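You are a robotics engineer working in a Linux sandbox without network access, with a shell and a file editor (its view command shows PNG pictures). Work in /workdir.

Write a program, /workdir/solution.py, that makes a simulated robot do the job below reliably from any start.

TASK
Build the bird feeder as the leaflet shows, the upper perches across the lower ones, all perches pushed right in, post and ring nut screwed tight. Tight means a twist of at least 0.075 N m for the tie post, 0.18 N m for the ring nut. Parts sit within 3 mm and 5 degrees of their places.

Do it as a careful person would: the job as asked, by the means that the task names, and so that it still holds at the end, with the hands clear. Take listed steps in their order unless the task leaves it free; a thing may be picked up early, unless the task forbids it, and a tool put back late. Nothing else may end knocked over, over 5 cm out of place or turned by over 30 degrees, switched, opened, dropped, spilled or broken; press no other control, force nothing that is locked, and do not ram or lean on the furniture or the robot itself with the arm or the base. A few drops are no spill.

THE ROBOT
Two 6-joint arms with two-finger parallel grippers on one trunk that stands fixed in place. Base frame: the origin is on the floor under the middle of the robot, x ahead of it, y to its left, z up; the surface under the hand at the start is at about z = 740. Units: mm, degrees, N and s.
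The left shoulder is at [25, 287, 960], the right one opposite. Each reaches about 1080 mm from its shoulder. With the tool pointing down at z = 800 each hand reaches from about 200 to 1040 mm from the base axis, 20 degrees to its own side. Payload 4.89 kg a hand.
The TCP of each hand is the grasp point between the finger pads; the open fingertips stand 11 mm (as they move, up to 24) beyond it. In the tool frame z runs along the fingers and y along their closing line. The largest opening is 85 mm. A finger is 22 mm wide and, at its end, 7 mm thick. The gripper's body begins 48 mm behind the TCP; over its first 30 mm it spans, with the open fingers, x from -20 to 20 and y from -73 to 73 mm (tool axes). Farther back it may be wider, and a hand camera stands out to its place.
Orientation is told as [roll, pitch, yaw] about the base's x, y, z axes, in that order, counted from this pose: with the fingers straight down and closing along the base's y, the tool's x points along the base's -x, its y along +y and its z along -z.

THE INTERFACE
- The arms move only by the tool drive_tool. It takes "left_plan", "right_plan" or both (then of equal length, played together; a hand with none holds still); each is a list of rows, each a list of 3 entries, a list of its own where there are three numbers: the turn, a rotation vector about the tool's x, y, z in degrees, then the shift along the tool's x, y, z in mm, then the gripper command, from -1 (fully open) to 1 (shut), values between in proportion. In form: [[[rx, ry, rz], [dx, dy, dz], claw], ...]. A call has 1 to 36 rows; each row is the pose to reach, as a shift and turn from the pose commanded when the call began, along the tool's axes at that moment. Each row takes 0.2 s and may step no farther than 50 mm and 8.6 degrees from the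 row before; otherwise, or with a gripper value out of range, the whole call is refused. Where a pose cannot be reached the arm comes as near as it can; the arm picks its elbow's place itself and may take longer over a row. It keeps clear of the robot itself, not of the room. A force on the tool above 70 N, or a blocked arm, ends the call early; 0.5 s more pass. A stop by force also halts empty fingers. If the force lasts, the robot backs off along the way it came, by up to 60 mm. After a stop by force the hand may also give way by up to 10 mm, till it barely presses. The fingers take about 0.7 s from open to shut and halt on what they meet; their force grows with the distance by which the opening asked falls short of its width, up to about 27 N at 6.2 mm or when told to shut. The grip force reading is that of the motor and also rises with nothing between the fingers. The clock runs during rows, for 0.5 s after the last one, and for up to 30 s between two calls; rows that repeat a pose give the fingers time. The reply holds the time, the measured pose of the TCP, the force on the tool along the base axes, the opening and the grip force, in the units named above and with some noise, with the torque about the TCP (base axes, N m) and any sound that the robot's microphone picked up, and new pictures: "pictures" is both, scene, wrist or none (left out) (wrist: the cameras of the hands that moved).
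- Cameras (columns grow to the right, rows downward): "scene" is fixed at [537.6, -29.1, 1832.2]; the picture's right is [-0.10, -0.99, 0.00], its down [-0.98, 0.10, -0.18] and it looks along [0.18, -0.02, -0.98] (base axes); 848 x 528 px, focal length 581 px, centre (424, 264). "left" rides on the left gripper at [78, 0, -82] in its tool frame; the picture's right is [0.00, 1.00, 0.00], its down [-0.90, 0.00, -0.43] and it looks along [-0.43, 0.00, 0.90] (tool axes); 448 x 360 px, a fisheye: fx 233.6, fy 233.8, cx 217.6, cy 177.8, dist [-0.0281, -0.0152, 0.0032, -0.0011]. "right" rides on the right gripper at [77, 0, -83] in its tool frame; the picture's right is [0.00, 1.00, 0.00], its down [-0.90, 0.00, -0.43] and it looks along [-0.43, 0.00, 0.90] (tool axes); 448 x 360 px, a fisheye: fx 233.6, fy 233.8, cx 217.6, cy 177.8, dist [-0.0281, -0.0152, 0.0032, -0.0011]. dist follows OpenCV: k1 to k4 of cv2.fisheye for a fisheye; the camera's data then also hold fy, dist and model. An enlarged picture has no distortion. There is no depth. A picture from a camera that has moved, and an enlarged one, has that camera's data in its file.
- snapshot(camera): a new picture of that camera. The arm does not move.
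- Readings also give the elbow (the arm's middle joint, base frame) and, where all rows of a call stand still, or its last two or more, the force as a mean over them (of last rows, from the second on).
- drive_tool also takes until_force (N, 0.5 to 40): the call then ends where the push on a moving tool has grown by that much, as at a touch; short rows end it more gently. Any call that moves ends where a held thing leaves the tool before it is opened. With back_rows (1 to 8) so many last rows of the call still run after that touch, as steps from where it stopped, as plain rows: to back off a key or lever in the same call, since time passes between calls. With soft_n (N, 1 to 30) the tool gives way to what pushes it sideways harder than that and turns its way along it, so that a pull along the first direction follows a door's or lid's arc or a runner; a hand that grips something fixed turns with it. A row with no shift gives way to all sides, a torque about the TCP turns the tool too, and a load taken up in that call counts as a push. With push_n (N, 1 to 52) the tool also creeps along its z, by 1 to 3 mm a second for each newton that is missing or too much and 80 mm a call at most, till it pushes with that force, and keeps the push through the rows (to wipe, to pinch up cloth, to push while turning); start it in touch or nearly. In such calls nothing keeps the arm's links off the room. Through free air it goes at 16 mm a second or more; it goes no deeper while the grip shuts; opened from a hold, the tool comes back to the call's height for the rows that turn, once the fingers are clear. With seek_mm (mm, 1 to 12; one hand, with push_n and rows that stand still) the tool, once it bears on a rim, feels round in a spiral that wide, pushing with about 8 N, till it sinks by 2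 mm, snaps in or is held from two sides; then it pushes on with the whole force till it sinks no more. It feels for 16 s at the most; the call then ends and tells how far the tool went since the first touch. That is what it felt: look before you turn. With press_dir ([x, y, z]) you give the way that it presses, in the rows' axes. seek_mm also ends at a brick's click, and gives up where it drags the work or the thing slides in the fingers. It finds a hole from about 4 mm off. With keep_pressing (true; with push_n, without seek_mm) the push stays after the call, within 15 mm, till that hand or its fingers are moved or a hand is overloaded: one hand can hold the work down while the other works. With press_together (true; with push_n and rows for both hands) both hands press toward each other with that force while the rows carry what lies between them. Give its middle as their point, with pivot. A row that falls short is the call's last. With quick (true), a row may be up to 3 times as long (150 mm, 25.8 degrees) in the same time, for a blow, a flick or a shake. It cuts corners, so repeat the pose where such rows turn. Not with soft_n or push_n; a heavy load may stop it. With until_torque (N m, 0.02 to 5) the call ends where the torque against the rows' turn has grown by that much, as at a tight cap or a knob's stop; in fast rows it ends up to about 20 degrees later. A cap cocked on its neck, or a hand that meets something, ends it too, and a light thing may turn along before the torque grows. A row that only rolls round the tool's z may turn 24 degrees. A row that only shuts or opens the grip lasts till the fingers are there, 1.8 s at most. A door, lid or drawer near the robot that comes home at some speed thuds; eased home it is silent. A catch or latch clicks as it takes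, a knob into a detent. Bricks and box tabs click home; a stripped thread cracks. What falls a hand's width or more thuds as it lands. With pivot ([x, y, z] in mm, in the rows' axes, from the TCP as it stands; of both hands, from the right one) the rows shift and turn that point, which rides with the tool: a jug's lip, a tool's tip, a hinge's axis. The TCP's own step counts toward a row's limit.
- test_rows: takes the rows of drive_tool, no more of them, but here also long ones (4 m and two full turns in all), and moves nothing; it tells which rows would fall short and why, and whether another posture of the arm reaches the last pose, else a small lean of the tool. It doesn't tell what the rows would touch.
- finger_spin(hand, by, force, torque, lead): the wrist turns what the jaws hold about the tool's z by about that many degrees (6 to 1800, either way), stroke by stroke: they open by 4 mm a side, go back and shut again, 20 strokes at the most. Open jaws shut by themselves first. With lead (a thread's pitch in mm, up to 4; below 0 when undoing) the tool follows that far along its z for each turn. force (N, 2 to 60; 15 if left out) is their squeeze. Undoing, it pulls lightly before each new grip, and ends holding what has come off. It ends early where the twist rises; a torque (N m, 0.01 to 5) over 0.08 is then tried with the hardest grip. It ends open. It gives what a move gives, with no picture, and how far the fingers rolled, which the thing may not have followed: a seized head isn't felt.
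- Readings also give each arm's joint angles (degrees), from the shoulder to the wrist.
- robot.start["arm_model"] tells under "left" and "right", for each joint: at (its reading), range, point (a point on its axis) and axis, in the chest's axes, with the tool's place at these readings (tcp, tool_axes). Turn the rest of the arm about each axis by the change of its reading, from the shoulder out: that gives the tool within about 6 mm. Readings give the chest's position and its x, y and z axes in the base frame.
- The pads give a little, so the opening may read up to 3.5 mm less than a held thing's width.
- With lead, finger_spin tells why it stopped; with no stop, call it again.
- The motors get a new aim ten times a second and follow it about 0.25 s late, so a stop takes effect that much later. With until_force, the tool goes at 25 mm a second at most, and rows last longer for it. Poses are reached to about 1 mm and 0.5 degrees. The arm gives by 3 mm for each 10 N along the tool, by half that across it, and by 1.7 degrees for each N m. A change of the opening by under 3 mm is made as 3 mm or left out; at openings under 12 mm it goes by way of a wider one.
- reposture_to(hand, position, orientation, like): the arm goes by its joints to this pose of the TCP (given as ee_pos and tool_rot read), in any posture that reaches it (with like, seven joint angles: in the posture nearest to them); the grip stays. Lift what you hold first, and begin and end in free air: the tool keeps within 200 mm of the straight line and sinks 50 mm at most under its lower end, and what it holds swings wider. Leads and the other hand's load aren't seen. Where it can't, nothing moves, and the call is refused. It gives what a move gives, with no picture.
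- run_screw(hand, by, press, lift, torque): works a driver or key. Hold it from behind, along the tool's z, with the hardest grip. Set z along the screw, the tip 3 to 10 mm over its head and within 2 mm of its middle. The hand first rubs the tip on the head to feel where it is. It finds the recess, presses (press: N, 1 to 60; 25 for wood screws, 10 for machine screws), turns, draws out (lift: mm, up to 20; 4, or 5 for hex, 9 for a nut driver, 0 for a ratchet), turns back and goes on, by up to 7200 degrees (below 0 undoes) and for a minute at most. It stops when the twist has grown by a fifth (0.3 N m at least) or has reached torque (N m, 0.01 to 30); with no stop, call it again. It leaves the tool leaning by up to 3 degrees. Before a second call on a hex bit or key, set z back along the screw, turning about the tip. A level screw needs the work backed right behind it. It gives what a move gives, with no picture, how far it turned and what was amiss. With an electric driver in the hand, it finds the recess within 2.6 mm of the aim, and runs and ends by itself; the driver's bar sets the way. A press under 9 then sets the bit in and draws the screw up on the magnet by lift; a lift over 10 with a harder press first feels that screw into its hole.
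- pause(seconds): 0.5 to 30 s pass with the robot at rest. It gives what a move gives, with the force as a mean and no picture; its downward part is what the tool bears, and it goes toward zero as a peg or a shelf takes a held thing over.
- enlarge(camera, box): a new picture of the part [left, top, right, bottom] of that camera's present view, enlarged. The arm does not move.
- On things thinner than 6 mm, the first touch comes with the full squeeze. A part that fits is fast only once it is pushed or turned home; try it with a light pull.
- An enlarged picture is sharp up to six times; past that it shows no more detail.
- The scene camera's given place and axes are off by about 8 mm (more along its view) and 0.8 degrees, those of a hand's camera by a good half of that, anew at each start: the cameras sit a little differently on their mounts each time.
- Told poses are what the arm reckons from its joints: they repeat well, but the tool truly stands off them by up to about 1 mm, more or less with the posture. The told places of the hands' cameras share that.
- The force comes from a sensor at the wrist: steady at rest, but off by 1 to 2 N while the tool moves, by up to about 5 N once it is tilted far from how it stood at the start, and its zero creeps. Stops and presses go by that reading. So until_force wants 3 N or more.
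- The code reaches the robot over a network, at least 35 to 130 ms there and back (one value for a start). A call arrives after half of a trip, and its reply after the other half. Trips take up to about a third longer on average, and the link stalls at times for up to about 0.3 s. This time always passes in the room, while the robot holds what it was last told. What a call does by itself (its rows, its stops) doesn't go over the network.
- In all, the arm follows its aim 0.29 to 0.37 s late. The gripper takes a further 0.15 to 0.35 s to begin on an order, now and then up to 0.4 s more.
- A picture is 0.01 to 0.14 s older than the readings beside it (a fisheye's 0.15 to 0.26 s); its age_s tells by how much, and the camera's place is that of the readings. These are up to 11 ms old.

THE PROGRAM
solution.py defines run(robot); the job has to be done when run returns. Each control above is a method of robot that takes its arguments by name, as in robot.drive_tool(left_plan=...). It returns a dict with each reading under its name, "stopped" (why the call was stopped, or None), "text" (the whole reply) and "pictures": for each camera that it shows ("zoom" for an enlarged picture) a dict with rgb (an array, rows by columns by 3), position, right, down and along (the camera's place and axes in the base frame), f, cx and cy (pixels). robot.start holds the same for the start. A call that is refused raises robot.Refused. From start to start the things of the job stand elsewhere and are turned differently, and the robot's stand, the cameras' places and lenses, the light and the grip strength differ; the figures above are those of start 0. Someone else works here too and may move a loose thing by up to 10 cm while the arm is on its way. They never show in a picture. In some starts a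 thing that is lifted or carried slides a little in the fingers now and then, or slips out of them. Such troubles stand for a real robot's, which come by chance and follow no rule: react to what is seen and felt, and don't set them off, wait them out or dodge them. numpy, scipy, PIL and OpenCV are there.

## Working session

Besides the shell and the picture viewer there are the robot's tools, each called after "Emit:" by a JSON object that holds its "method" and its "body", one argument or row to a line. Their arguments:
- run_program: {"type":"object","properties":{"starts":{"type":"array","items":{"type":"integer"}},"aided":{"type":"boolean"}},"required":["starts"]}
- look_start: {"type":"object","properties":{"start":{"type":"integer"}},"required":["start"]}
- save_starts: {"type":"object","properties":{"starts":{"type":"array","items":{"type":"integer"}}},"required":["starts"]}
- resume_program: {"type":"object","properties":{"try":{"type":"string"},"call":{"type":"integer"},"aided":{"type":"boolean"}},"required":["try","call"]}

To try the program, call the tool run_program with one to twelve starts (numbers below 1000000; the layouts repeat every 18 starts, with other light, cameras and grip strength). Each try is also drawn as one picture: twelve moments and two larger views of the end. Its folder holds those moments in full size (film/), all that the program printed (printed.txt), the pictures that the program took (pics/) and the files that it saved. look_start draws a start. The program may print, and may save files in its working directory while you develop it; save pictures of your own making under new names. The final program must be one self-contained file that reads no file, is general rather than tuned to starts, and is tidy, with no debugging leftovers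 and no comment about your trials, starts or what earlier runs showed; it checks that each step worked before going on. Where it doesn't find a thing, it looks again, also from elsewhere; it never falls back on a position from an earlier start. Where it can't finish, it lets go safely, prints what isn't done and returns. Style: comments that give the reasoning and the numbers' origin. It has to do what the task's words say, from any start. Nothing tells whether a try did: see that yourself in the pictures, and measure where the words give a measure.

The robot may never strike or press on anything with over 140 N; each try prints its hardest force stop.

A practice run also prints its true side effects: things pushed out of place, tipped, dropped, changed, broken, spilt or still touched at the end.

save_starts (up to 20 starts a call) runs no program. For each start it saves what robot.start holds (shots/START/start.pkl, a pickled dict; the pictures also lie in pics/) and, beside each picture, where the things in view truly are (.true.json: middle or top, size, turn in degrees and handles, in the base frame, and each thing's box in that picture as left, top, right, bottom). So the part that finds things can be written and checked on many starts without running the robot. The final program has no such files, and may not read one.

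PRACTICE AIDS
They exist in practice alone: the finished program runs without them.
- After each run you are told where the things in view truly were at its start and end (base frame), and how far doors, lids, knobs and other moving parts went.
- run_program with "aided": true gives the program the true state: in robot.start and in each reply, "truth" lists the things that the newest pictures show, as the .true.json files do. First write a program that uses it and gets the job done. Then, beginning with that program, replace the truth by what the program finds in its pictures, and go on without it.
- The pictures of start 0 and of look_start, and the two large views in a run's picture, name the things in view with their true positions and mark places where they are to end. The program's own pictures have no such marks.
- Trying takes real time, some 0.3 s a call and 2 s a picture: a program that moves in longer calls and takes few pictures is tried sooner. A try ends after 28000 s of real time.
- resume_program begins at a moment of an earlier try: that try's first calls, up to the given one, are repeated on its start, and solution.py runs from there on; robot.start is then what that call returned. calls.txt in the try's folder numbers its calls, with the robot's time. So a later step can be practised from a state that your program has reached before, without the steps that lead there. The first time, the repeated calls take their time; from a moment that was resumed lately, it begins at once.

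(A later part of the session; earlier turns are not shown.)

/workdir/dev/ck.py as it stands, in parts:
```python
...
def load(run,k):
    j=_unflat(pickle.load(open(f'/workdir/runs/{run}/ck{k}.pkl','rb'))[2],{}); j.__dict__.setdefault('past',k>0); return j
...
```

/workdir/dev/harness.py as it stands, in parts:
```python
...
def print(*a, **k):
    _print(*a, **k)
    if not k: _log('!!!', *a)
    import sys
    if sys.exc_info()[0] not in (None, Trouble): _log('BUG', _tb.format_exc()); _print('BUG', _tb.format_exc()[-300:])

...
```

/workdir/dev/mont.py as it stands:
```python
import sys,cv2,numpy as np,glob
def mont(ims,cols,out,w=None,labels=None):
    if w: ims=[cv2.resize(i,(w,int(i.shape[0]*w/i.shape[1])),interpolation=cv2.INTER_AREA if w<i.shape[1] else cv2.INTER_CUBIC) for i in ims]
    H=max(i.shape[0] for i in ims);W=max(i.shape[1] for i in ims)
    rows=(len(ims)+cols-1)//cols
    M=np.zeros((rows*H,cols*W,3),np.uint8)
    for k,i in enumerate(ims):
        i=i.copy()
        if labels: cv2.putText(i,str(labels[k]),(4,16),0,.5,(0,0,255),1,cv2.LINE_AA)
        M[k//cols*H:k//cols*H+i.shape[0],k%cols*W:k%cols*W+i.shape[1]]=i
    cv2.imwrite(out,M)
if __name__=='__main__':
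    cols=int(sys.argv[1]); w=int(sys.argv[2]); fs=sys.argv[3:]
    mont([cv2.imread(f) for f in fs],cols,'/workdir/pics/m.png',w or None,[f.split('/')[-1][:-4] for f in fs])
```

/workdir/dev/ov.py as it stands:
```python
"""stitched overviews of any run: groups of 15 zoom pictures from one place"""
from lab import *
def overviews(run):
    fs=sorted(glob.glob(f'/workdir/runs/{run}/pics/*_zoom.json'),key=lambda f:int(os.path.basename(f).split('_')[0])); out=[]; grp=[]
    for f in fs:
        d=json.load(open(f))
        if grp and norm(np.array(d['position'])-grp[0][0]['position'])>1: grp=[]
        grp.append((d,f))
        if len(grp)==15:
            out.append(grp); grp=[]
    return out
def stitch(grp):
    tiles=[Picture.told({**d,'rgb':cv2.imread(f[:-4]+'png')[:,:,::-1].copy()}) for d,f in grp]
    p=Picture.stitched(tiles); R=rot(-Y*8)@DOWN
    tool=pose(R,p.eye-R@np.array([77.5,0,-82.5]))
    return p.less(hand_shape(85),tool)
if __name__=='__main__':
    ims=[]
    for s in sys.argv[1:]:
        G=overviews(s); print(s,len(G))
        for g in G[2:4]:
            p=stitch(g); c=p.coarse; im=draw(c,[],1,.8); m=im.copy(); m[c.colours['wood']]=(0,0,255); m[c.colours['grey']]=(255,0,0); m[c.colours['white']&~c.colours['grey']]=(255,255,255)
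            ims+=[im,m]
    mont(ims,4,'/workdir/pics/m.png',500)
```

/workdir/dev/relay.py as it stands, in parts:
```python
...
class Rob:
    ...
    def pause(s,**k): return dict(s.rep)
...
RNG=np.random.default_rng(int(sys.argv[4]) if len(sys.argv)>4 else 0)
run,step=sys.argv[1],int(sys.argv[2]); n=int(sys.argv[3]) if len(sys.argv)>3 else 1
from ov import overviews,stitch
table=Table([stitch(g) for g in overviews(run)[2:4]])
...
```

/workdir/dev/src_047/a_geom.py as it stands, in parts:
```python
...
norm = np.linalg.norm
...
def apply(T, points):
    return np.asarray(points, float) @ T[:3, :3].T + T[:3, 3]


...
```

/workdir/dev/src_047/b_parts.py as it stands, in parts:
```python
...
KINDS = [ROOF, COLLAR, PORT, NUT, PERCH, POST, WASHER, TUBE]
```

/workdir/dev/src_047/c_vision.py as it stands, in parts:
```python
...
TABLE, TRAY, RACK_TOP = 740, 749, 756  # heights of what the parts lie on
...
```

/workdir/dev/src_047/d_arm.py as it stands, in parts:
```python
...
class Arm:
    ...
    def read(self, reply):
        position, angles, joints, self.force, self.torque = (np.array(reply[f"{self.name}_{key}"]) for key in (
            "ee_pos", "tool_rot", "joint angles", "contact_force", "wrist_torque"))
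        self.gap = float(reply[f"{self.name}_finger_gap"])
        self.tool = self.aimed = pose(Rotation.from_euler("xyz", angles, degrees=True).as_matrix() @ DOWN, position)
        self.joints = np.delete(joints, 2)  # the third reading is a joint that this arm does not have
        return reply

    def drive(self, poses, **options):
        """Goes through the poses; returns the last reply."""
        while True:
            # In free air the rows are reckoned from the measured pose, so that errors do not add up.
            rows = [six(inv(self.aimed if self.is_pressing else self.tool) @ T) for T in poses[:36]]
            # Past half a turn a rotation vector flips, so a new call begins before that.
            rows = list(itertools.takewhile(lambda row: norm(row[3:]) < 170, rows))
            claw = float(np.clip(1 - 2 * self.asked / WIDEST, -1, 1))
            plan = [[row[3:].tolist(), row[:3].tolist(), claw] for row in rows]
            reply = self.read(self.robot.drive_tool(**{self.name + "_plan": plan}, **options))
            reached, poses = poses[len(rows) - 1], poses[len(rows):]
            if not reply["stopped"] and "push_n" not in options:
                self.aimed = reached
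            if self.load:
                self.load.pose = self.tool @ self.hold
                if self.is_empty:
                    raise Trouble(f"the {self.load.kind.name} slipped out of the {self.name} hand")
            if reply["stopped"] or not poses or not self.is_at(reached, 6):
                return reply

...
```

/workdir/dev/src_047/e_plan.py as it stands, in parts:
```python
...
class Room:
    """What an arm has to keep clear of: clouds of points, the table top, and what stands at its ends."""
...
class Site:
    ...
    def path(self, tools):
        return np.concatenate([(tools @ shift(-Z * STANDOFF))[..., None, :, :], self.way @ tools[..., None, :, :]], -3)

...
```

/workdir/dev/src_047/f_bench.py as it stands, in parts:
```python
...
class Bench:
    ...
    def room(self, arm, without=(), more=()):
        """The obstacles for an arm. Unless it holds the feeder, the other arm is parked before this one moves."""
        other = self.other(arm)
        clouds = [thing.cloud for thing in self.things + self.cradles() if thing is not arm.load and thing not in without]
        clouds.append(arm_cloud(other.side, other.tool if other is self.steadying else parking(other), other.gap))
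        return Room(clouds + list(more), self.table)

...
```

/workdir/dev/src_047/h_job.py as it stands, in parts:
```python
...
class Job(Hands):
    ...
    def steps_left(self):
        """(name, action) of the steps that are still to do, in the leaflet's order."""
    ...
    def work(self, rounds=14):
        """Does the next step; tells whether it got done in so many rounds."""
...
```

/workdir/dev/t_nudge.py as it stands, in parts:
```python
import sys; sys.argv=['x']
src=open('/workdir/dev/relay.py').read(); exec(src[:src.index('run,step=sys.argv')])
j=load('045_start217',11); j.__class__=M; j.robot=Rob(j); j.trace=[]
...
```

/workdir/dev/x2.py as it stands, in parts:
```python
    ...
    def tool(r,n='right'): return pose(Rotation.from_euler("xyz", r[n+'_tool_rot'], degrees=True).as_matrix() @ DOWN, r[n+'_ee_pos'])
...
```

```bash
cd /workdir; python3 - <<'EOF'
import cv2,numpy as np
ims=[cv2.imread(f'runs/047_start{s}/film.png')[600:1000,0:640] for s in (219,220,221,222)]
cv2.imwrite('pics/t.png',np.vstack([np.hstack(ims[:2]),np.hstack(ims[2:])]))
EOF
sed -n '/^def route/,$p' src/e_plan.py
```

```text
def route(arm, target, room, margin=25):
    """Poses from where an arm is to a target, by straight runs in joint space between a few trial postures.

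    The way keeps margin mm from everything and stays above TRANSIT, except close to its ends. What the hand
    carries stays low over the table, where it can be picked up again if it slips; an empty hand stays off the trunk.
    """
    side, ends = arm.side, np.array([arm.tool, target])
    nearest = room.table.front + 20 - 12 * (25 - margin) if arm.load else 320
    highest = max(*ends[:, 2, 3], TRANSIT + 50) + 60 + 15 * (25 - margin) if arm.load else np.inf
    q_ends = joints_for(side, ends)
    if np.isnan(q_ends[0, 0]):
        q_ends[0] = arm.joints
    if np.isnan(q_ends[1, 0]):
        raise Trouble(f"the {arm.name} arm does not reach where it should go")
    boxes = hand_boxes(arm.gap, arm.gap)
    corners = box_corners(boxes)
    if arm.load:
        corners = np.vstack([corners, apply(arm.hold, arm.load.kind.shape.corners)])

    def slack(tool, balls):
        points = apply(tool, corners)
        least = min(room.hand_slack(tool, boxes, margin), room.arm_slack(balls, margin), room.table.off_ends(points).min())
        if arm.load:
            least = min(least, room.load_slack(arm.load.kind.shape, tool @ arm.hold, margin))
        return np.array([least - margin, points[:, 2].min() - TRANSIT, min(tool[0, 3] - nearest, highest - tool[2, 3])])

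    short = [np.minimum(slack(T, balls), 0) - 2 for T, balls in zip(*forward(side, q_ends))]

    def is_free(q):
        tool, balls = forward(side, q)
        away = [np.maximum(norm(tool[:3, 3] - T[:3, 3]) - np.array([35, 0, 0]), 0) for T in ends]
        allowed = [np.minimum(s + np.array([.25, .5, .2]) * mm, 0) for s, mm in zip(short, away)]
        return (slack(tool, balls) >= np.minimum(*allowed)).all()

    def length(a, b):
        """In rows: joint speeds that keep the tool under 40 mm and 7 degrees a row."""
        return np.sqrt((((b - a) / [2.5, 3, 4, 7, 7, 7]) ** 2).sum(-1))

    def risk(q):
        """The higher a load is when it slips, the more it upsets; it bounces on by some 25 mm and a third of its height."""
        x, _, z = (forward(side, q)[0] @ arm.hold @ shift(arm.load.kind.shape.middle))[:, :3, 3].T
        over_edge = np.exp(np.minimum(room.table.front - x, 0) / (25 + np.maximum(z - TABLE, 0) / 3))
        return np.maximum(z - TRANSIT - 15, 0) / 18 + 30 * over_edge

    def run(a, b, steps):
        return a + (b - a) * steps[:, None]

    random = np.random.default_rng(0)
    vias = [shift(Z * up - unit(np.r_[T[:2, 3] - PAN[:2] * [1, side], 0]) * back) @ T
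            for T in ends for up in (0, 50, 110, 190, 280) for back in (0, 70, 150) if up or back]
    for T, way in itertools.product(ends, range(-90, 91, 45) if arm.load else ()):
        vias += [shift(rot(Z * way) @ X * 130 + Z * up) @ T for up in (0, TRANSIT + 12 - apply(T, corners)[:, 2].min())]
    nodes = np.vstack([q_ends, joints_for(side, np.array([T for T in vias if T[2, 3] < highest]))])
    nodes = nodes[~np.isnan(nodes[:, 0])]
    checked = {}
    for extra in (0, 40, 120):
        a, b = nodes[random.integers(len(nodes), size=(2, extra))]
        blends = np.clip(a + (b - a) * random.random((extra, 6)) + random.normal(0, [4, 6, 8, 15, 15, 15], (extra, 6)), LOWEST, HIGHEST)
        nodes = np.vstack([nodes] + [q for q in blends if is_free(q)])
        graph, weights = length(nodes[:, None], nodes) + 1, 1 + (risk(nodes) if arm.load else np.zeros(len(nodes)))
        graph *= (weights[:, None] + weights) / 2
        while True:
            for (i, j), free in checked.items():
                if not free:
                    graph[i, j] = graph[j, i] = np.inf
            distance, before = dijkstra(graph, indices=1, return_predecessors=True)
            if np.isinf(distance[0]):
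                break
            chain = [0]
            while chain[-1] != 1:
                chain.append(int(before[chain[-1]]))
            for i, j in zip(chain, chain[1:]):
                if (i, j) not in checked:
                    steps = np.linspace(0, 1, int(2.5 * length(nodes[i], nodes[j])) + 4)[1:]
                    checked[i, j] = all(is_free(q) for q in random.permutation(run(nodes[i], nodes[j], steps)))
                if not checked[i, j]:
                    break
            else:
                return rows_along(side, nodes[chain], ends)
    if margin > 10:
        return route(arm, target, room, margin - 8)
    raise Trouble(f"there is no free way for the {arm.name} arm")


def rows_along(side, postures, ends):
    """Tool poses, a row apart, along straight runs between postures; they slow down at each corner."""
    poses = []
    for a, b in zip(postures, postures[1:]):
        fine = forward(side, np.linspace(a, b, 30))[0]
        steps = np.abs([norm(six(inv(A) @ B).reshape(2, 3), axis=1) for A, B in zip(fine, fine[1:])]) / [40, 7]
        poses += list(forward(side, a + (b - a) * eased(steps.max() * 29)[:, None])[0])
    return poses[:-1] + [ends[1]]
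```

View /workdir/pics/t.png

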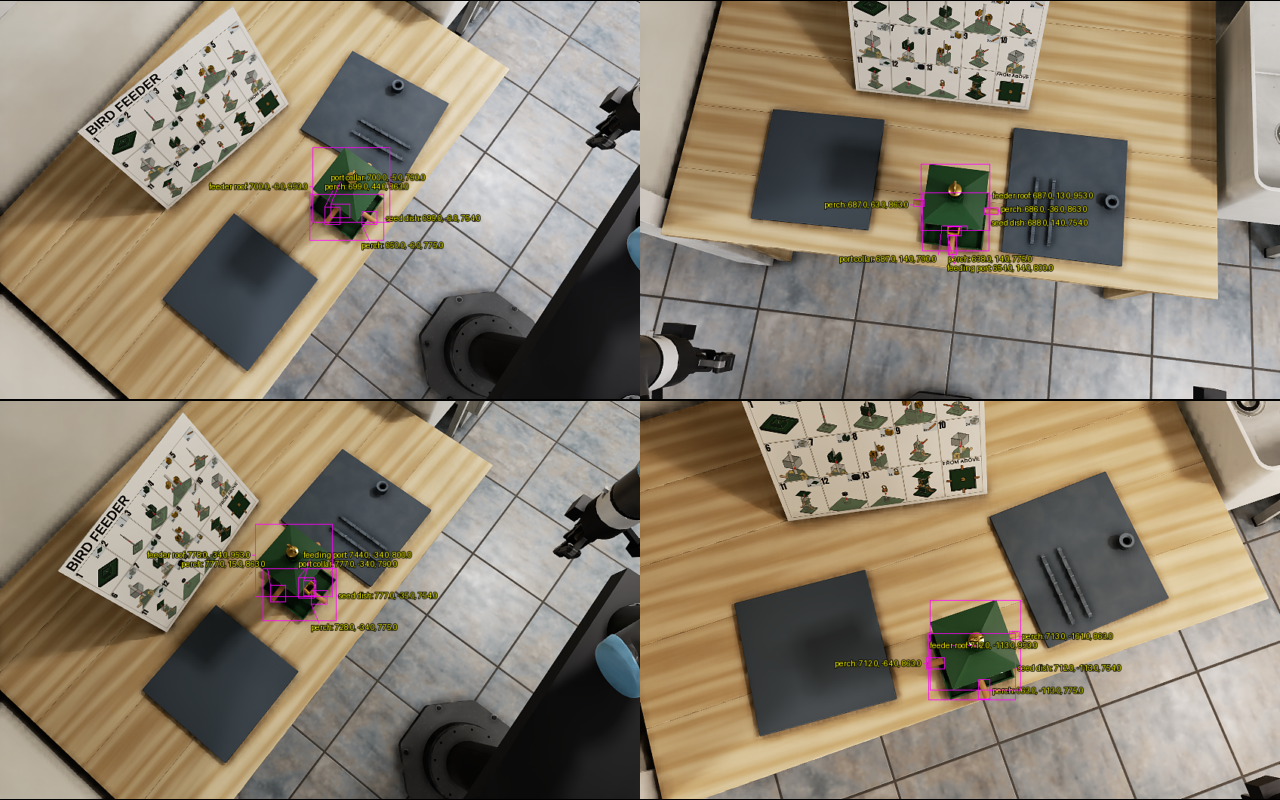

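```bash
cd /workdir; awk '$2>885 && $2<1080' runs/047_start218/calls.txt | tr '\n' ';' | sed 's/ s / /g; s/drive_tool/d/g; s/enlarge/E/g' | cut -c1-900; echo; cd dev; python3 - <<'EOF'
import glob,json,os,numpy as np
run='047_start218'
calls=[l.split() for l in open(f'/workdir/runs/{run}/calls.txt')]; E=[c for c in calls if c[-1]=='enlarge']
fs=sorted(glob.glob(f'/workdir/runs/{run}/pics/*_zoom.json'),key=lambda f:int(os.path.basename(f).split('_')[0]))
last=None
for c,f in zip(E,fs):
    if 885<float(c[1])<1060:
        d=json.load(open(f)); p=np.round(d['position']).tolist()
        if p!=last: print(c[0],c[1],os.path.basename(f),p,np.round(d['along'],2).tolist())
        last=p
EOF
ls ../runs/047_start218/pics | grep -v zoom | head
```

```text
406 885.4 d;407 886.7 d;408 889.4 d;409 890.6 d;410 893.1 d;411 893.2 E;412 899.9 d;413 903.6 d;414 903.7 E;415 908.6 d;416 908.7 E;417 911.5 d;418 915.4 d;419 916.9 d;420 919.4 d;421 920.8 d;422 921.8 pause;423 923.3 d;424 925.8 d;425 926.8 pause;426 929.6 d;427 931.2 d;428 931.3 E;429 931.3 E;430 931.4 E;431 931.4 E;432 931.5 E;433 931.5 E;434 931.6 E;435 931.6 E;436 931.7 E;437 931.7 E;438 931.8 E;439 931.8 E;440 931.9 E;441 931.9 E;442 932.0 E;443 936.6 d;444 940.4 d;445 942.0 d;446 942.1 E;447 942.1 E;448 942.2 E;449 942.2 E;450 942.3 E;451 942.3 E;452 942.4 E;453 942.4 E;454 942.5 E;455 942.5 E;456 942.6 E;457 942.6 E;458 942.7 E;459 942.7 E;460 942.8 E;461 951.0 d;462 954.4 d;463 954.4 E;464 956.7 d;465 956.7 E;466 959.4 d;467 959.5 E;468 961.7 d;469 961.7 E;470 964.6 d;471 964.6 E;472 967.2 d;473 967.2 E;474 970.7 d;475 970.7 E;476 974.2 d;477 974.2 E;478 977.1 d;479 977.2 E;480 

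411 893.2 454_zoom.json [744.0, 51.0, 1093.0] [-0.21, -0.37, -0.9]
414 903.7 457_zoom.json [632.0, 386.0, 961.0] [0.18, -0.0, -0.98]
416 908.7 459_zoom.json [546.0, 337.0, 904.0] [0.6, 0.23, -0.76]
428 931.3 471_zoom.json [621.0, 240.0, 1220.0] [0.55, -0.0, -0.83]
446 942.1 490_zoom.json [621.0, -240.0, 1220.0] [0.55, 0.0, -0.83]
463 954.4 507_zoom.json [603.0, 413.0, 1034.0] [0.18, 0.0, -0.98]
465 956.7 509_zoom.json [604.0, 274.0, 1034.0] [0.18, 0.0, -0.98]
467 959.5 511_zoom.json [742.0, 414.0, 1034.0] [0.18, -0.0, -0.98]
469 961.7 513_zoom.json [743.0, 274.0, 1035.0] [0.18, -0.0, -0.98]
471 964.6 515_zoom.json [604.0, 457.0, 1018.0] [0.18, 0.33, -0.93]
473 967.2 517_zoom.json [743.0, 456.0, 1018.0] [0.18, 0.34, -0.92]
475 970.7 519_zoom.json [604.0, 134.0, 1035.0] [0.18, 0.0, -0.98]
477 974.2 521_zoom.json [846.0, 350.0, 1018.0] [0.31, 0.23, -0.92]
479 977.2 523_zoom.json [749.0, 156.0, 1035.0] [0.16, -0.08, -0.98]
481 979.7 525_zoom.json [829.0, 251.0, 1018.0] [0.37, 0.08, -0.92]
483 982.8 527_zoom.json [828.0, 532.0, 1016.0] [0.38, 0.07, -0.92]
485 986.0 529_zoom.json [857.0, 228.0, 1010.0] [0.28, -0.32, -0.9]
488 995.6 533_zoom.json [532.0, -95.0, 993.0] [0.43, 0.3, -0.85]
490 1001.2 535_zoom.json [834.0, -210.0, 951.0] [-0.12, 0.7, -0.7]
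492 1003.9 537_zoom.json [851.0, -76.0, 1018.0] [0.3, 0.24, -0.92]
494 1007.8 539_zoom.json [668.0, -198.0, 1034.0] [-0.03, 0.18, -0.98]
496 1010.2 541_zoom.json [807.0, -199.0, 1035.0] [-0.03, 0.18, -0.98]
498 1012.2 543_zoom.json [850.0, -216.0, 1017.0] [0.3, 0.24, -0.92]
500 1015.2 545_zoom.json [667.0, -339.0, 1034.0] [-0.03, 0.18, -0.98]
502 1017.5 547_zoom.json [807.0, -339.0, 1034.0] [-0.03, 0.18, -0.98]
504 1020.2 549_zoom.json [947.0, -339.0, 1035.0] [-0.03, 0.18, -0.98]
506 1024.1 551_zoom.json [666.0, -478.0, 1034.0] [-0.03, 0.18, -0.98]
508 1026.4 553_zoom.json [807.0, -478.0, 1035.0] [-0.03, 0.18, -0.98]
510 1028.9 555_zoom.json [946.0, -479.0, 1035.0] [-0.03, 0.18, -0.98]
512 1033.0 557_zoom.json [550.0, -593.0, 1019.0] [0.37, 0.09, -0.93]
514 1035.3 559_zoom.json [688.0, -591.0, 1017.0] [0.37, 0.09, -0.92]
516 1037.6 561_zoom.json [830.0, -592.0, 1018.0] [0.37, 0.09, -0.92]
521 1048.7 567_zoom.json [707.0, 151.0, 1220.0] [0.55, 0.01, -0.83]
538 1059.3 584_zoom.json [707.0, -149.0, 1218.0] [0.55, -0.01, -0.83]
000_left.json
000_left.png
000_right.json
000_right.png
000_scene.json
000_scene.png
```

```bash
cd /workdir; sed -n '/def fit_port/,/def fit_perch/p' src/h_job.py; sed -n '/def set_dish/,/def fit_post/p' src/h_job.py; sed -n '/    def drive/,/    def picture/p' src/d_arm.py
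```

```text
    def fit_port(self, storey):
        """Steps 4 and 8."""
        collar, wall = self.open_side(PORT, storey, LEFT)
        self.fit(PORT, [wall @ shift([33.17, 0, 41.55])], collar, 28, 28, [self.left])

    def fit_perch(self, storey):
    def set_dish(self):
        """Step 1. The dish goes to bare table, square to the robot, as near to both arms as there is room for."""
        table = self.table
        points = np.vstack([thing.cloud for thing in self.things if thing is not self.dish])
        grid = table.grid[..., :2]
        own = np.abs(apply(inv(self.dish.pose), table.grid)[..., :2]).max(2) < 80
        before = table.front - grid[..., 0]
        # Its corners sweep a circle of 95 mm when it is turned, which may stand out over the table's edge.
        free = depth_in((table.bare | own | (before > -10)) & (before < 22))
        apart = cKDTree(points[::5, :2]).query(grid, distance_upper_bound=160)[0]
        cost = 8 * np.maximum(105 - np.minimum(free, apart), 0) + .1 * norm(grid - self.dish.pose[:2, 3], axis=2)
        # Parts that are left beside it need room for a finger, and what slips near it should not fall off the table.
        cost += 1.5 * np.maximum(140 - apart, 0) + .5 * np.maximum(130 + before, 0)
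        # The right hand has to reach over the finished feeder to spin the nut, which it does up to 838 mm out.
        left, right = (norm(grid - PAN[:2] * [1, side], axis=2) for side in (LEFT, RIGHT))
        cost += np.maximum(np.maximum(left, right + 20), 780) + 10 * np.maximum(right - 815, 0)
        self.place = grid[np.unravel_index(cost.argmin(), cost.shape)]
        self.move_feeder(self.dish, grasps_of(DISH), round(six(self.dish.pose)[5] / 90) * 90)

    def fit_post(self):
    def drive(self, poses, **options):
        """Goes through the poses; returns the last reply."""
        while True:
            # In free air the rows are reckoned from the measured pose, so that errors do not add up.
            rows = [six(inv(self.aimed if self.is_pressing else self.tool) @ T) for T in poses[:36]]
            # Past half a turn a rotation vector flips, so a new call begins before that.
            rows = list(itertools.takewhile(lambda row: norm(row[3:]) < 170, rows))
            claw = float(np.clip(1 - 2 * self.asked / WIDEST, -1, 1))
            plan = [[row[3:].tolist(), row[:3].tolist(), claw] for row in rows]
            reply = self.read(self.robot.drive_tool(**{self.name + "_plan": plan}, **options))
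            reached, poses = poses[len(rows) - 1], poses[len(rows):]
            if not reply["stopped"] and "push_n" not in options:
                self.aimed = reached
            if self.load:
                self.load.pose = self.tool @ self.hold
                if self.is_empty:
                    raise Trouble(f"the {self.load.kind.name} slipped out of the {self.name} hand")
            if reply["stopped"] or not poses or not self.is_at(reached, 6):
                return reply

    @property
    def hand(self):
        """The hand as something that hides things from a camera."""
        return hand_shape(round(self.gap)), self.tool

    @property
    def is_empty(self):
        return self.gap < self.width - 5

    @property
    def is_pressing(self):
        """The arm gives by 1.5 to 3 mm for each 10 N, so that a push shows as a lag behind its aim."""
        return 1.5 < norm((self.aimed - self.tool)[:3, 3]) < 25 and norm(self.force) > 5

    @property
    def grasp(self):
        """The present hold on the load, in the form that grasps_of gives."""
        return inv(self.hold)[None], np.array([self.width]), np.zeros(1)

    def is_at(self, target, mm):
        off = six(inv(self.tool) @ target)
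        return norm(off[:3]) < mm and norm(off[3:]) < 1.4

    def line(self, target, step):
        """Poses along the straight way to a target; rows may be 50 mm and 8.6 degrees long, and these stay under that."""
        way = six(inv(self.tool) @ target)
        return [self.tool @ motion(way * share) for share in eased(max(norm(way[:3]) / step, norm(way[3:]) / 7))]

    def follow(self, poses):
        """Moves through free air. The last pose is repeated so that the arm is at rest when it is read."""
        reply = self.drive(poses + poses[-1:])
        if reply["stopped"] or not self.is_at(poses[-1], 8):
            raise Trouble(f"the {self.name} arm was stopped on its way ({reply['stopped'] or 'fell short'})")

    def move(self, target, step=25):
        self.follow(self.line(target, step))

    def feel(self, target, force, step):
        """Moves until the push has grown by force; returns the mm that are left of the way."""
        way = unit(target[:3, 3] - self.tool[:3, 3])
        self.drive(self.line(target, step), until_force=force)
        return float((target[:3, 3] - self.tool[:3, 3]) @ way)

    def grip(self, gap):
        if self.is_pressing:
            # The push is eased off first, or the hand would lunge as it lets go.
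            self.drive([self.tool] * 2)
        self.asked, self.aimed = gap, self.tool
        self.drive([self.tool])

    def open_to(self, gap):
        if self.asked == 0 or abs(gap - self.gap) > 2:
            self.grip(gap)

    def seek(self, way, width, force):
        """Pushes along a way and feels round for a hole."""
        self.drive([self.tool] * 2, push_n=force, seek_mm=width, press_dir=(way @ self.tool[:3, :3]).tolist())

    def tighten(self, torque):
        """Spins what the jaws hold down a thread of 1 mm pitch; tells whether the twist rose well above torque."""
        stalls = 0
        for _ in range(7):  # a call makes about three turns, and the threads take about six
            # A good third more leaves room for the sensor's error.
            stop = self.read(self.robot.finger_spin(hand=self.name, by=1800, force=20, torque=1.2 * torque + .022, lead=1))["stopped"]
            stalls += bool(stop)
            if "torque asked for" in (stop or ""):
                return True
            if stalls == 3:
                # A weak grip slips before that, and the reply tells at what twist.
                return any(float(twist) > 1.1 * torque for twist in re.findall(r"about ([\d.]+) N m", stop))
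        return False

    def picture(self, point, radius):
```

```bash
cd /workdir; cat > solution.py <<'EOF'
import numpy as np
def run(robot):
    s=robot.start
    print(s["stopped"], s["left_ee_pos"], s["left_tool_rot"], s["left_finger_gap"]); print(s["text"][:600])
    for k in range(3):
        r=robot.snapshot(camera="scene")
        print([t for t in r.get("truth",[]) if "port" in str(t) and "collar" not in str(t)][:4])
        r=robot.pause(seconds=.5); print(r["text"][-200:])
EOF
```

```text
(no output)
```

Emit:
{"method": "resume_program", "body": {
  "try": "047_start218",
  "call": 421,
  "aided": true
}}

```text
start 218: the program ran to its end; ended at 924 s after 6 calls; force stops 0; side effects: bf port1 on the floor; picture: runs/048_start218/film.png
truly, at the start (base frame, mm): seed dish middle [777.0, -8.0, 754.0], turned -57.0 degrees; port collar middle [889.0, 382.0, 781.0], turned 89.0 degrees; feeding port middle [826.0, 309.0, 763.0], turned 51.0 degrees; perch middle [670.0, -218.0, 762.0], turned -90.0 degrees; feeding port middle [666.0, 387.0, 763.0], turned -159.0 degrees; perch middle [712.0, -218.0, 762.0], turned -90.0 degrees; seed tube middle [764.0, 288.0, 769.0], turned 102.0 degrees; port collar middle [900.0, 287.0, 781.0], turned 37.0 degrees; feeding port middle [671.0, 232.0, 763.0], turned 92.0 degrees; perch middle [754.0, -218.0, 762.0], turned -90.0 degrees; feeding port middle [711.0, 173.0, 763.0], turned -174.0 degrees; perch middle [796.0, -218.0, 762.0], turned -90.0 degrees; seed tube middle [818.0, 184.0, 769.0], turned -64.0 degrees; feeder roof middle [884.0, -348.0, 767.0], turned -104.0 degrees; rain washer middle [636.0, -322.0, 753.0], turned -115.0 degrees; tie post middle [770.0, -378.0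, 866.0], turned -90.0 degrees
truly, at the end (base frame, mm): seed dish middle [706.0, -15.0, 754.0], turned 0.0 degrees; port collar middle [706.0, -15.0, 790.0], turned 180.0 degrees; feeding port middle [705.0, -48.0, 888.0], turned -90.0 degrees; perch middle [755.0, -15.0, 775.0], turned 0.0 degrees; feeding port middle [587.0, 220.0, 12.0], turned 104.0 degrees; perch middle [657.0, -14.0, 775.0], turned 179.0 degrees; seed tube middle [706.0, -15.0, 834.0], turned 180.0 degrees; port collar middle [706.0, -14.0, 878.0], turned 89.0 degrees; feeding port middle [673.0, -14.0, 800.0], turned 180.0 degrees; perch middle [754.0, -218.0, 762.0], turned -90.0 degrees; feeding port middle [739.0, -15.0, 800.0], turned 0.0 degrees; perch middle [796.0, -218.0, 762.0], turned -90.0 degrees; seed tube middle [818.0, 184.0, 769.0], turned -64.0 degrees; feeder roof middle [884.0, -348.0, 767.0], turned -104.0 degrees; rain washer middle [636.0, -322.0, 753.0], turned -115.0 degrees; tie post middle [706.0, -15.0, 873.0], turned 91.0 degrees
 [-0.3, 0.0, 0.8]
right_wrist_torque: [-0.01, -0.02, -0.01]
right_finger_gap: 23.5
right_gripper_force: 0.1
right_joint angles: [-23.5, -31.8, 0.0, 136.6, 105.1, 89.9, -23.1]
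right_elbow: [-142.8, -324.
[{'name': 'feeding port', 'centre': [705.0, -48.0, 888.0], 'size': [24.0, 30.0, 28.0], 'yaw': -90.0, 'tilt': 0, 'foot_top_z': [874.0, 902.0]}, {'name': 'feeding port', 'centre': [445.0, 298.0, 52.0], 'size': [24.0, 30.0, 28.0], 'yaw': 133.0, 'tilt': 109, 'foot_top_z': [34.0, 70.0]}, {'name': 'feeding port', 'centre': [673.0, -14.0, 800.0], 'size': [24.0, 30.0, 28.0], 'yaw': 180.0, 'tilt': 1, 'foot_top_z': [786.0, 814.0]}, {'name': 'feeding port', 'centre': [739.0, -15.0, 800.0], 'size': [24.0, 30.0, 28.0], 'yaw': 0.0, 'tilt': 1, 'foot_top_z': [786.0, 814.0]}]
les: [-23.5, -31.8, 0.0, 136.6, 105.1, 89.9, -23.2]
right_elbow: [-142.8, -324.0, 1321.0]
chest position: [-0.0, 0.0, 960.0]
chest axes: [[1.0, 0.0, 0.0], [0.0, 1.0, 0.0], [0.0, 0.0, 1.0]]
heard: thud
[{'name': 'feeding port', 'centre': [705.0, -48.0, 888.0], 'size': [24.0, 30.0, 28.0], 'yaw': -90.0, 'tilt': 0, 'foot_top_z': [874.0, 902.0]}, {'name': 'feeding port', 'centre': [587.0, 220.0, 12.0], 'size': [24.0, 30.0, 28.0], 'yaw': 104.0, 'tilt': 90, 'foot_top_z': [0.0, 24.0]}, {'name': 'feeding port', 'centre': [673.0, -14.0, 800.0], 'size': [24.0, 30.0, 28.0], 'yaw': 180.0, 'tilt': 1, 'foot_top_z': [786.0, 814.0]}, {'name': 'feeding port', 'centre': [739.0, -15.0, 800.0], 'size': [24.0, 30.0, 28.0], 'yaw': 0.0, 'tilt': 1, 'foot_top_z': [786.0, 814.0]}]
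ht_joint angles: [-23.5, -31.8, 0.0, 136.6, 105.1, 89.9, -23.2]
right_elbow: [-142.8, -324.0, 1321.0]
chest position: [-0.0, 0.0, 960.0]
chest axes: [[1.0, 0.0, 0.0], [0.0, 1.0, 0.0], [0.0, 0.0, 1.0]]
[{'name': 'feeding port', 'centre': [705.0, -48.0, 888.0], 'size': [24.0, 30.0, 28.0], 'yaw': -90.0, 'tilt': 0, 'foot_top_z': [874.0, 902.0]}, {'name': 'feeding port', 'centre': [587.0, 220.0, 12.0], 'size': [24.0, 30.0, 28.0], 'yaw': 104.0, 'tilt': 90, 'foot_top_z': [0.0, 24.0]}, {'name': 'feeding port', 'centre': [673.0, -14.0, 800.0], 'size': [24.0, 30.0, 28.0], 'yaw': 180.0, 'tilt': 1, 'foot_top_z': [786.0, 814.0]}, {'name': 'feeding port', 'centre': [739.0, -15.0, 800.0], 'size': [24.0, 30.0, 28.0], 'yaw': 0.0, 'tilt': 1, 'foot_top_z': [786.0, 814.0]}]
ht_joint angles: [-23.5, -31.8, 0.0, 136.6, 105.1, 89.9, -23.2]
right_elbow: [-142.8, -324.0, 1321.0]
chest position: [-0.0, 0.0, 960.0]
chest axes: [[1.0, 0.0, 0.0], [0.0, 1.0, 0.0], [0.0, 0.0, 1.0]]
```

```bash
cd /workdir; cp dev/final_047.py solution.py; ls runs | tail -1; ls runs/048_start218/pics | tail -8
```

```text
048_start218
466_scene.json
466_scene.png
468_scene.json
468_scene.png
470_scene.json
470_scene.png
```

```bash
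cd /workdir; md5sum solution.py; head -c 700 runs/048_start218/printed.txt; echo; python3 - <<'EOF'
import cv2,numpy as np
a=cv2.imread('runs/048_start218/pics/466_scene.png'); b=cv2.imread('runs/047_start218/pics/459_zoom.png'); c=cv2.imread('runs/047_start218/pics/457_zoom.png')
cv2.imwrite('pics/t.png',np.hstack([a,np.vstack([cv2.resize(x,(330,264)) for x in (c,b)])]))
EOF
```

```text
672e459bf69edbd8dd597e8b978621b0  solution.py
stopped in row 4 (left hand): the held thing left the tool; the commanded pose is now the measured one [661.8, 378.9, 876.0] [-0.3, -14.5, 21.1] 0.0
time_s: 920.8
left_ee_pos: [661.8, 378.9, 876.0]
left_tool_rot: [-0.3, -14.5, 21.1]
left_contact_force: [-1.0, 0.3, -0.4]
left_wrist_torque: [-0.02, -0.14, -0.06]
left_finger_gap: 0.0
left_gripper_force: 29.4
left_joint angles: [-7.7, 20.9, 0.0, 112.8, 147.9, 93.0, 13.0]
left_elbow: [211.0, 433.1, 1356.9]
right_ee_pos: [347.9, -398.9, 979.3]
right_tool_rot: [0.0, -0.2, -0.4]
right_contact_force: [-0.3, 0.0, 0.8]
right_wrist_torque: [-0.01, -0.02, -0.01]
right_finger_gap: 23.5
right_gripper_force: 0.1
right_joint angles: [-23.5, -31.8, 0.0, 136.6
```

View /workdir/pics/t.png

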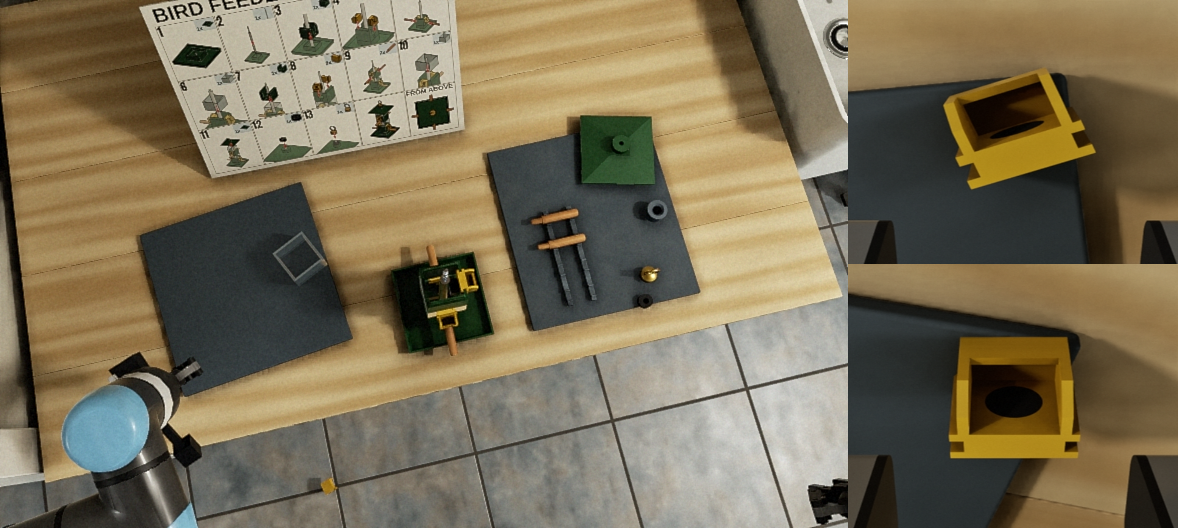

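```bash
cd /workdir; for d in runs/0[2-4]*_start*; do n=$(grep -c "slipped out" $d/printed.txt 2>/dev/null); if [ "${n:-0}" -gt 0 ]; then echo "$(basename $d) $(grep 'slipped out' $d/printed.txt | cut -d: -f1 | tr '\n' ',') -> $(tail -1 $d/printed.txt | cut -c1-40)"; fi; done; grep -n "^TRANSIT\|^TRAY\|^TABLE\|^STANDOFF\|^OPEN" src/*.py; sed -n '/    def fit(/,/    def fit_[a-z]*(/p' src/h_job.py | head -90
```

```text
021_start57 ring nut, -> GAVE UP 17 ring nut
021_start63 port 4, -> GAVE UP 17 ring nut
027_start125 port 2, -> port 2: the port slipped out of the left
029_start147 collar 2,port 4, -> GAVE UP 11 port 4
029_start148 port 1, -> port 1: the port slipped out of the left
037_start114 washer, -> washer: the washer slipped out of the ri
037_start123 port 4, -> port 4: the port slipped out of the left
038_start122 tube 2, -> GAVE UP 14 tube 2
038_start160 collar 1, -> port 4: the jaws shut to 0 mm on a part 
038_start163 washer, -> washer: the washer slipped out of the ri
038_start164 ring nut, -> GAVE UP 17 ring nut
039_start165 trouble the ring nut slipped out of the left hand, -> _pickle.PicklingError: Can't pickle <cla
041_start171 post, -> GAVE UP 2 post
041_start172 post,port 4,port 4,port 4,tube 2,roof, -> roof: the roof is not in its place
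041_start173 post, -> GAVE UP 2 post
041_start174 perch 1,port 4, -> GAVE UP 13 perch 4
042_start173 post, -> GAVE UP 2 post
042_start174 perch 1,port 4, -> GAVE UP 13 perch 4
042_start175 port 1,tube 1, -> GAVE UP 11 port 4
042_start176 collar 1,tube 1, -> GAVE UP 9 collar 2
045_start217 port 4, -> GAVE UP 11 port 4
047_start218 port 4, -> Not done: port 4, perch 3, perch 4, tube
047_start219 port 3, -> The feeder is built.
047_start220 collar 2,collar 2,collar 2, -> The feeder is built.
src/c_vision.py:4:TABLE, TRAY, RACK_TOP = 740, 749, 756  # heights of what the parts lie on
src/e_plan.py:3:STANDOFF = 65  # this far ahead of the TCP a part is in the middle of the hand camera's picture
src/e_plan.py:4:OPEN = 11  # the jaws open this much wider than what they take: 5 mm a side, several times the error of a look
src/e_plan.py:5:TRANSIT = 825  # above the tallest loose part but the post, in case something lies where it was not seen
    def fit(self, kind, *how):
        """Puts a part on, as put_on does, and makes sure that it has gone right down. If not, it counts as loose again."""
        arm = None if self.unchecked(kind) else self.put_on(kind, *how)
        thing = self.unchecked(kind)
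        if thing:
            seen = self.amiss(arm, thing, Z)
            if seen is not None:
                thing.home, thing.pose = None, seen
                raise Trouble(f"the {kind.name} does not sit right")
            thing.done = True

    def screw_on(self, kind, home, host, gate, handles):
        """Sets a part on its thread and spins it tight, while the left hand keeps the feeder from turning along.

        It meets the thread gate mm above home, and slides on it to within THREAD mm.
        """
        arm, at, grasp = self.right, self.dish.pose @ home, SPIN_GRASP[kind]
        sweep = [arm_cloud(RIGHT, at @ turn(Z * a) @ grasp[0][0], grasp[1][0] + OPEN)[::3] for a in range(0, 360, 30)]
        sweep.append(apply(at, kind.shape.skin))
        thing = self.unchecked(kind)
        if not thing:
            if not any(other.kind is kind for other in self.things):
                self.scout(kind)  # first, as it may lie where the left hand is to go
            self.steady(handles, sweep)
            if not self.put_on(kind, [shift(Z * THREAD) @ home], host, 0, gate - THREAD, [arm], 3.7):
                return
        # Only that it stands there matters as yet.
        self.amiss(None if thing else arm, self.unchecked(kind), Z)
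        thing = self.unchecked(kind)
        self.steady(handles, sweep)
        # The wrist starts in the middle of its range, to have room for long strokes.
        self.hold_feeder(arm, thing, grasp, cost=lambda tools: np.abs(joints_for(arm.side, tools)[:, 5]) / 30)
        tight = arm.tighten(TIGHT[kind])
        thing.home = home
        self.set_feeder(self.dish.pose)
        self.let_go(arm)
        # Its height tells a cocked thread from a tight one, and is best seen from the side.
        seen = self.amiss(None, thing, Z)
        if seen is not None:
            thing.home = shift(Z * (seen - thing.pose)[2, 3]) @ home
        if seen is not None or not tight:
            raise Trouble(f"the {kind.name} is not tight yet")
        thing.done = True

    # -- the leaflet's steps

    def set_dish(self):
        """Step 1. The dish goes to bare table, square to the robot, as near to both arms as there is room for."""
        table = self.table
        points = np.vstack([thing.cloud for thing in self.things if thing is not self.dish])
        grid = table.grid[..., :2]
        own = np.abs(apply(inv(self.dish.pose), table.grid)[..., :2]).max(2) < 80
        before = table.front - grid[..., 0]
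        # Its corners sweep a circle of 95 mm when it is turned, which may stand out over the table's edge.
        free = depth_in((table.bare | own | (before > -10)) & (before < 22))
        apart = cKDTree(points[::5, :2]).query(grid, distance_upper_bound=160)[0]
        cost = 8 * np.maximum(105 - np.minimum(free, apart), 0) + .1 * norm(grid - self.dish.pose[:2, 3], axis=2)
        # Parts that are left beside it need room for a finger, and what slips near it should not fall off the table.
        cost += 1.5 * np.maximum(140 - apart, 0) + .5 * np.maximum(130 + before, 0)
        # The right hand has to reach over the finished feeder to spin the nut, which it does up to 838 mm out.
        left, right = (norm(grid - PAN[:2] * [1, side], axis=2) for side in (LEFT, RIGHT))
        cost += np.maximum(np.maximum(left, right + 20), 780) + 10 * np.maximum(right - 815, 0)
        self.place = grid[np.unravel_index(cost.argmin(), cost.shape)]
        self.move_feeder(self.dish, grasps_of(DISH), round(six(self.dish.pose)[5] / 90) * 90)

    def fit_post(self):
```

```bash
cd /workdir; sed -n '/^class Room/,/^class Site/p' src/e_plan.py; for f in runs/0[34]*_start*/log.txt; do grep -H "held thing left" $f | sed 's/runs.//; s/.log.txt//' | cut -c1-125; done | head -50
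```

```text
class Room:
    """What an arm has to keep clear of: clouds of points, the table top, and what stands at its ends."""

    def __init__(self, clouds, table):
        self.points, self.table = np.vstack(clouds), table
        self.tree = cKDTree(self.points)
        cells, cell_of = np.unique(np.round(self.points / 20), axis=0, return_inverse=True)
        self.cells, self.cell_of = cells * 20, cell_of.ravel()

    def _nearest(self, distance, enough):
        # No point is more than 18 mm from the middle of its cell, so most cells need no closer look.
        return distance(self.points[(distance(self.cells) < enough + 18)[self.cell_of]]).min(initial=enough)

    def hand_slack(self, tool, boxes, enough):
        aside = self.table.off_ends(apply(tool, box_corners(boxes))).min() - 15  # the table's ends are known to about that
        return min(self._nearest(lambda points: hand_distance(points, tool, boxes), enough), aside)

    def load_slack(self, shape, at, enough):
        box = np.array([[shape.corners.min(0), shape.corners.max(0)]])
        return self._nearest(lambda points: box_distance(apply(inv(at), points), box), enough)

    def arm_slack(self, balls, enough):
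        apart = self.tree.query(balls, distance_upper_bound=BALL + enough)[0].min()
        return min(apart, balls[:, 2].min() - TRAY, self.table.off_ends(balls).min(), BALL + enough) - BALL


@lru_cache(None)
def grasps_of(kind):
    """Ways to hold a kind of part: the tool's poses in the part's axes, the widths, and how poor each hold is."""
    shape, found = kind.shape, []
    # A round part that lies low can be taken aslant only by a corner of the pads, so poorer holds are kept for it.
    poorer = 3.5 if len(kind.alike) == ROUND else 2
    for closing, width, best in kind.pinches:
        u, tip = np.roll(closing, 1), fingertip(width)
        face = best + block(np.arange(-35, 36.0), np.arange(-35, 36.0), (0,)) @ np.array([u, np.cross(closing, u), closing])
        for side, depth in itertools.product((-1, 1), (-.45, .45)):
            face = face[shape.distance(face + closing * side * (width / 2 + depth)) * depth > 0]
        step = float(np.clip(np.sqrt(len(face)) / 8, 2, 6))
        offsets = list(itertools.product(np.arange(-4, 5) * step, np.arange(-30, 16, step)))
        # Nothing else of the part may come within 1.5 mm of the hand, on the way in or when it has shut.
        boxes = np.vstack([hand_boxes(width + 4, width + 4), swept(hand_boxes(width + OPEN, width + OPEN))]) + [[-1.5], [1.5]]
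        for degrees, roll in itertools.product(range(0, 360, 15), (1, -1)):
            along = rot(closing * degrees) @ u
            frame = pose(np.c_[np.cross(closing * roll, along), closing * roll, along], best)
            touch, choices = apply(inv(frame), face)[:, ::2], []
            for offset in offsets:
                on = touch - offset
                on = on[(np.abs(on[:, 0]) < 10) & (on[:, 1] < tip - 1) & (on[:, 1] > tip - 34)]
                if len(on) > min(.15 * len(face), 30):
                    x, z = on.mean(0)
                    # Good: a wide patch, near the best place, on the middle of the pad's front half.
                    choices.append((7 / np.sqrt(on.var(0).sum()) + 6 / np.sqrt(len(on)) + norm([x, z] + np.array(offset)) / 14
                                    + abs(x) / 8 + max(tip - z - 15, 0) / 8 + max(6 - tip + z, 0) / 2, offset))
            depths = set()
            for cost, (x, z) in sorted(choices):
                tool = frame @ shift([x, 0, z])
                key = (z, np.sign(x) if abs(x) > step else 0)
                if key not in depths and cost < min(choices)[0] + poorer and hand_distance(shape.skin, tool, boxes).min() > 0:
                    depths.add(key)
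                    found.append((tool, width, cost))
    return tuple(np.array(column) for column in zip(*found))


class Site:
037_start114:  #513 1220s r 17  p[ 797.9 -344.8  911.9] r[-0. -0. -5.] F[-0.9  0.   0.2] g0.0 stopped in row 6 (right hand): 
037_start123:  #389 909s l 27  p[729.6 133.  928. ] r[ -2.  -6. -36.] F[1.1 0.6 0.3] g0.0 heard: thud stopped in row 16 (left
038_start122:  #475 1091s l 19  p[ 781.1  115.4 1042.1] r[ -0. -45.   8.] F[ 0.8 -0.1 -0.8] g0.0 heard: thud stopped in row 1
038_start160:  #148 351s l 31  p[864.8 307.4 890.3] r[ 11. -38.  85.] F[-2.3 -1.4 -0.2] g3.2 stopped in row 6 (left hand): th
038_start163:  #583 1186s r 18  p[ 851.3 -134.9  949.8] r[-0. -0. 13.] F[ 0.4  0.  -0.3] g0.0 heard: thud stopped in row 8 (r
038_start164:  #517 1154s r 21  p[ 667.8  -92.3 1043.3] r[ 0.  0. 27.] F[ 0.8 -1.4 -0.8] g0.0 heard: thud stopped in row 13 (
039_start165:  #217 342s l 9  p[ 658.  -268.6  812. ] r[ -3. -12. -42.] F[-0.2  0.2  0.3] g0.0 stopped in row 6 (left hand): 
041_start172:  #614 1208s l 36  p[802.7  -8.6 944.2] r[  0. -15. -90.] F[0.4 1.2 0.2] g0.0 heard: thud stopped in row 32 (lef
041_start172:  #663 1271s r 30  p[711.2 180.6 975.6] r[  1.  60. 151.] F[ 0.3  3.6 -1. ] g0.0 heard: thud stopped in row 24 (
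045_start217:  #421 955s l 26  p[ 710.6   75.6 1132. ] r[ 0. 30. 89.] F[-0.9 -0.1 -0.4] g0.0 heard: thud stopped in row 16 (l
```

```bash
cd /workdir/dev; cat > t_req.py <<'EOF'
"""stores the loaded route requests of dry runs"""
import sys,types
runs=sys.argv[1:]; sys.argv=['x']
src=open('/workdir/dev/relay.py').read(); exec(src[:src.index('run,step=sys.argv')])
_r=lab.route; req=[]
def route(arm,target,room,margin=25):
    if arm.load and margin==25:
        req.append(dict(side=arm.side,name=arm.name,tool=arm.tool.copy(),joints=arm.joints.copy(),gap=arm.gap,hold=arm.hold.copy(),kind=arm.load.kind.name,target=target.copy(),points=room.points.astype(np.float32),table={k:v for k,v in room.table.__dict__.items() if k in('front','end','wall')}))
    return _r(arm,target,room,margin)
lab.route=route
for run in runs:
    j=load(run,1); j.__class__=M; j.robot=Rob(j); j.trace=[]; lab.print=lambda *a: None; req.clear()
    for a in j.arms: a.robot=j.robot
    try:
        while j.steps_left() and j.work(6): pass
    except KeyError: pass
    pickle.dump(req,open(f'/tmp/req_{run}.pkl','wb')); print(run,len(req),flush=True)
EOF
(python3 t_req.py 044_start206 044_start209 045_start212 045_start215 &  python3 t_req.py 044_start207 044_start210 045_start214 045_start217; wait)
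cat > t_route.py <<'EOF'
"""exposure of loads on their routes"""
from ck import *
import types
KN={k.name:k for k in KINDS}
tot=[];t0=time.time()
for f in sorted(glob.glob('/tmp/req_*.pkl')):
    for r in pickle.load(open(f,'rb')):
        tb=object.__new__(Table); tb.__dict__.update(r['table'])
        arm=types.SimpleNamespace(**r,load=types.SimpleNamespace(kind=KN[r['kind']]))
        t1=time.time()
        try: P=lab.route(arm,r['target'],Room([r['points'].astype(float)],tb))
        except Trouble: print('NONE',f,r['kind']); continue
        m=np.array([apply(T@arm.hold,arm.load.kind.shape.middle) for T in [arm.tool]+P]); h=m[:,2]-TABLE
        p=np.exp(np.minimum(tb.front-m[:,0],0)/(25+h/3)); d=np.r_[0,norm(np.diff(m,axis=0),axis=1)]
        tot.append((len(P),p.sum(),h.sum(),d.sum(),(p*d).sum(),p[:8].mean(),time.time()-t1,r['kind']))
a=np.array([t[:7] for t in tot]); n=len(a)
print(f'{n} routes rows {a[:,0].mean():.1f} p-rows {a[:,1].mean():.2f} mean p {a[:,1].sum()/a[:,0].sum():.3f} mean h {a[:,2].sum()/a[:,0].sum():.0f} length {a[:,3].mean():.0f} p-mm {a[:,4].mean():.1f} early p {a[:,5].mean():.3f} worst time {a[:,6].max():.1f} all {time.time()-t0:.0f}s')
print({k:(round(float(b[:,0].mean())),round(float(b[:,1].mean()),1),round(float(b[:,5].mean()),2)) for k in KN for b in [a[[t[7]==k for t in tot]]] if len(b)})
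EOF
python3 t_route.py; cat lab.py | head
```

```text
044_start206 17
044_start207 19
044_start209 17
044_start210 17
045_start212 17
045_start214 18
045_start215 18
045_start217 16
139 routes rows 22.5 p-rows 3.57 mean p 0.159 mean h 167 length 454 p-mm 76.0 early p 0.095 worst time 2.7 all 37s
{'roof': (22, 3.9, 0.01), 'collar': (26, 4.1, 0.02), 'port': (28, 3.0, 0.12), 'ring nut': (32, 9.0, 0.21), 'perch': (10, 1.4, 0.11), 'post': (30, 6.7, 0.11), 'washer': (22, 3.7, 0.07), 'tube': (21, 4.6, 0.08)}
"""offline helpers on top of the real sources"""
import sys,pickle,inspect,glob,json,time,os
sys.path.insert(0,'/workdir/dev')
from mont import mont
for _f in sorted(glob.glob('/workdir/src/[a-y]_*.py')): exec(compile(open(_f).read(),_f,'exec'))
np.set_printoptions(precision=2,suppress=True,linewidth=200)
def draw(p,items,scale=2,g=.6):
    im=((p.rgb[:,:,::-1]/255.)**g*255).astype(np.uint8)
    im=cv2.resize(im,None,fx=scale,fy=scale,interpolation=cv2.INTER_CUBIC if scale>1 else cv2.INTER_AREA)
    for k,(sh,T,*bl) in enumerate(items):
```

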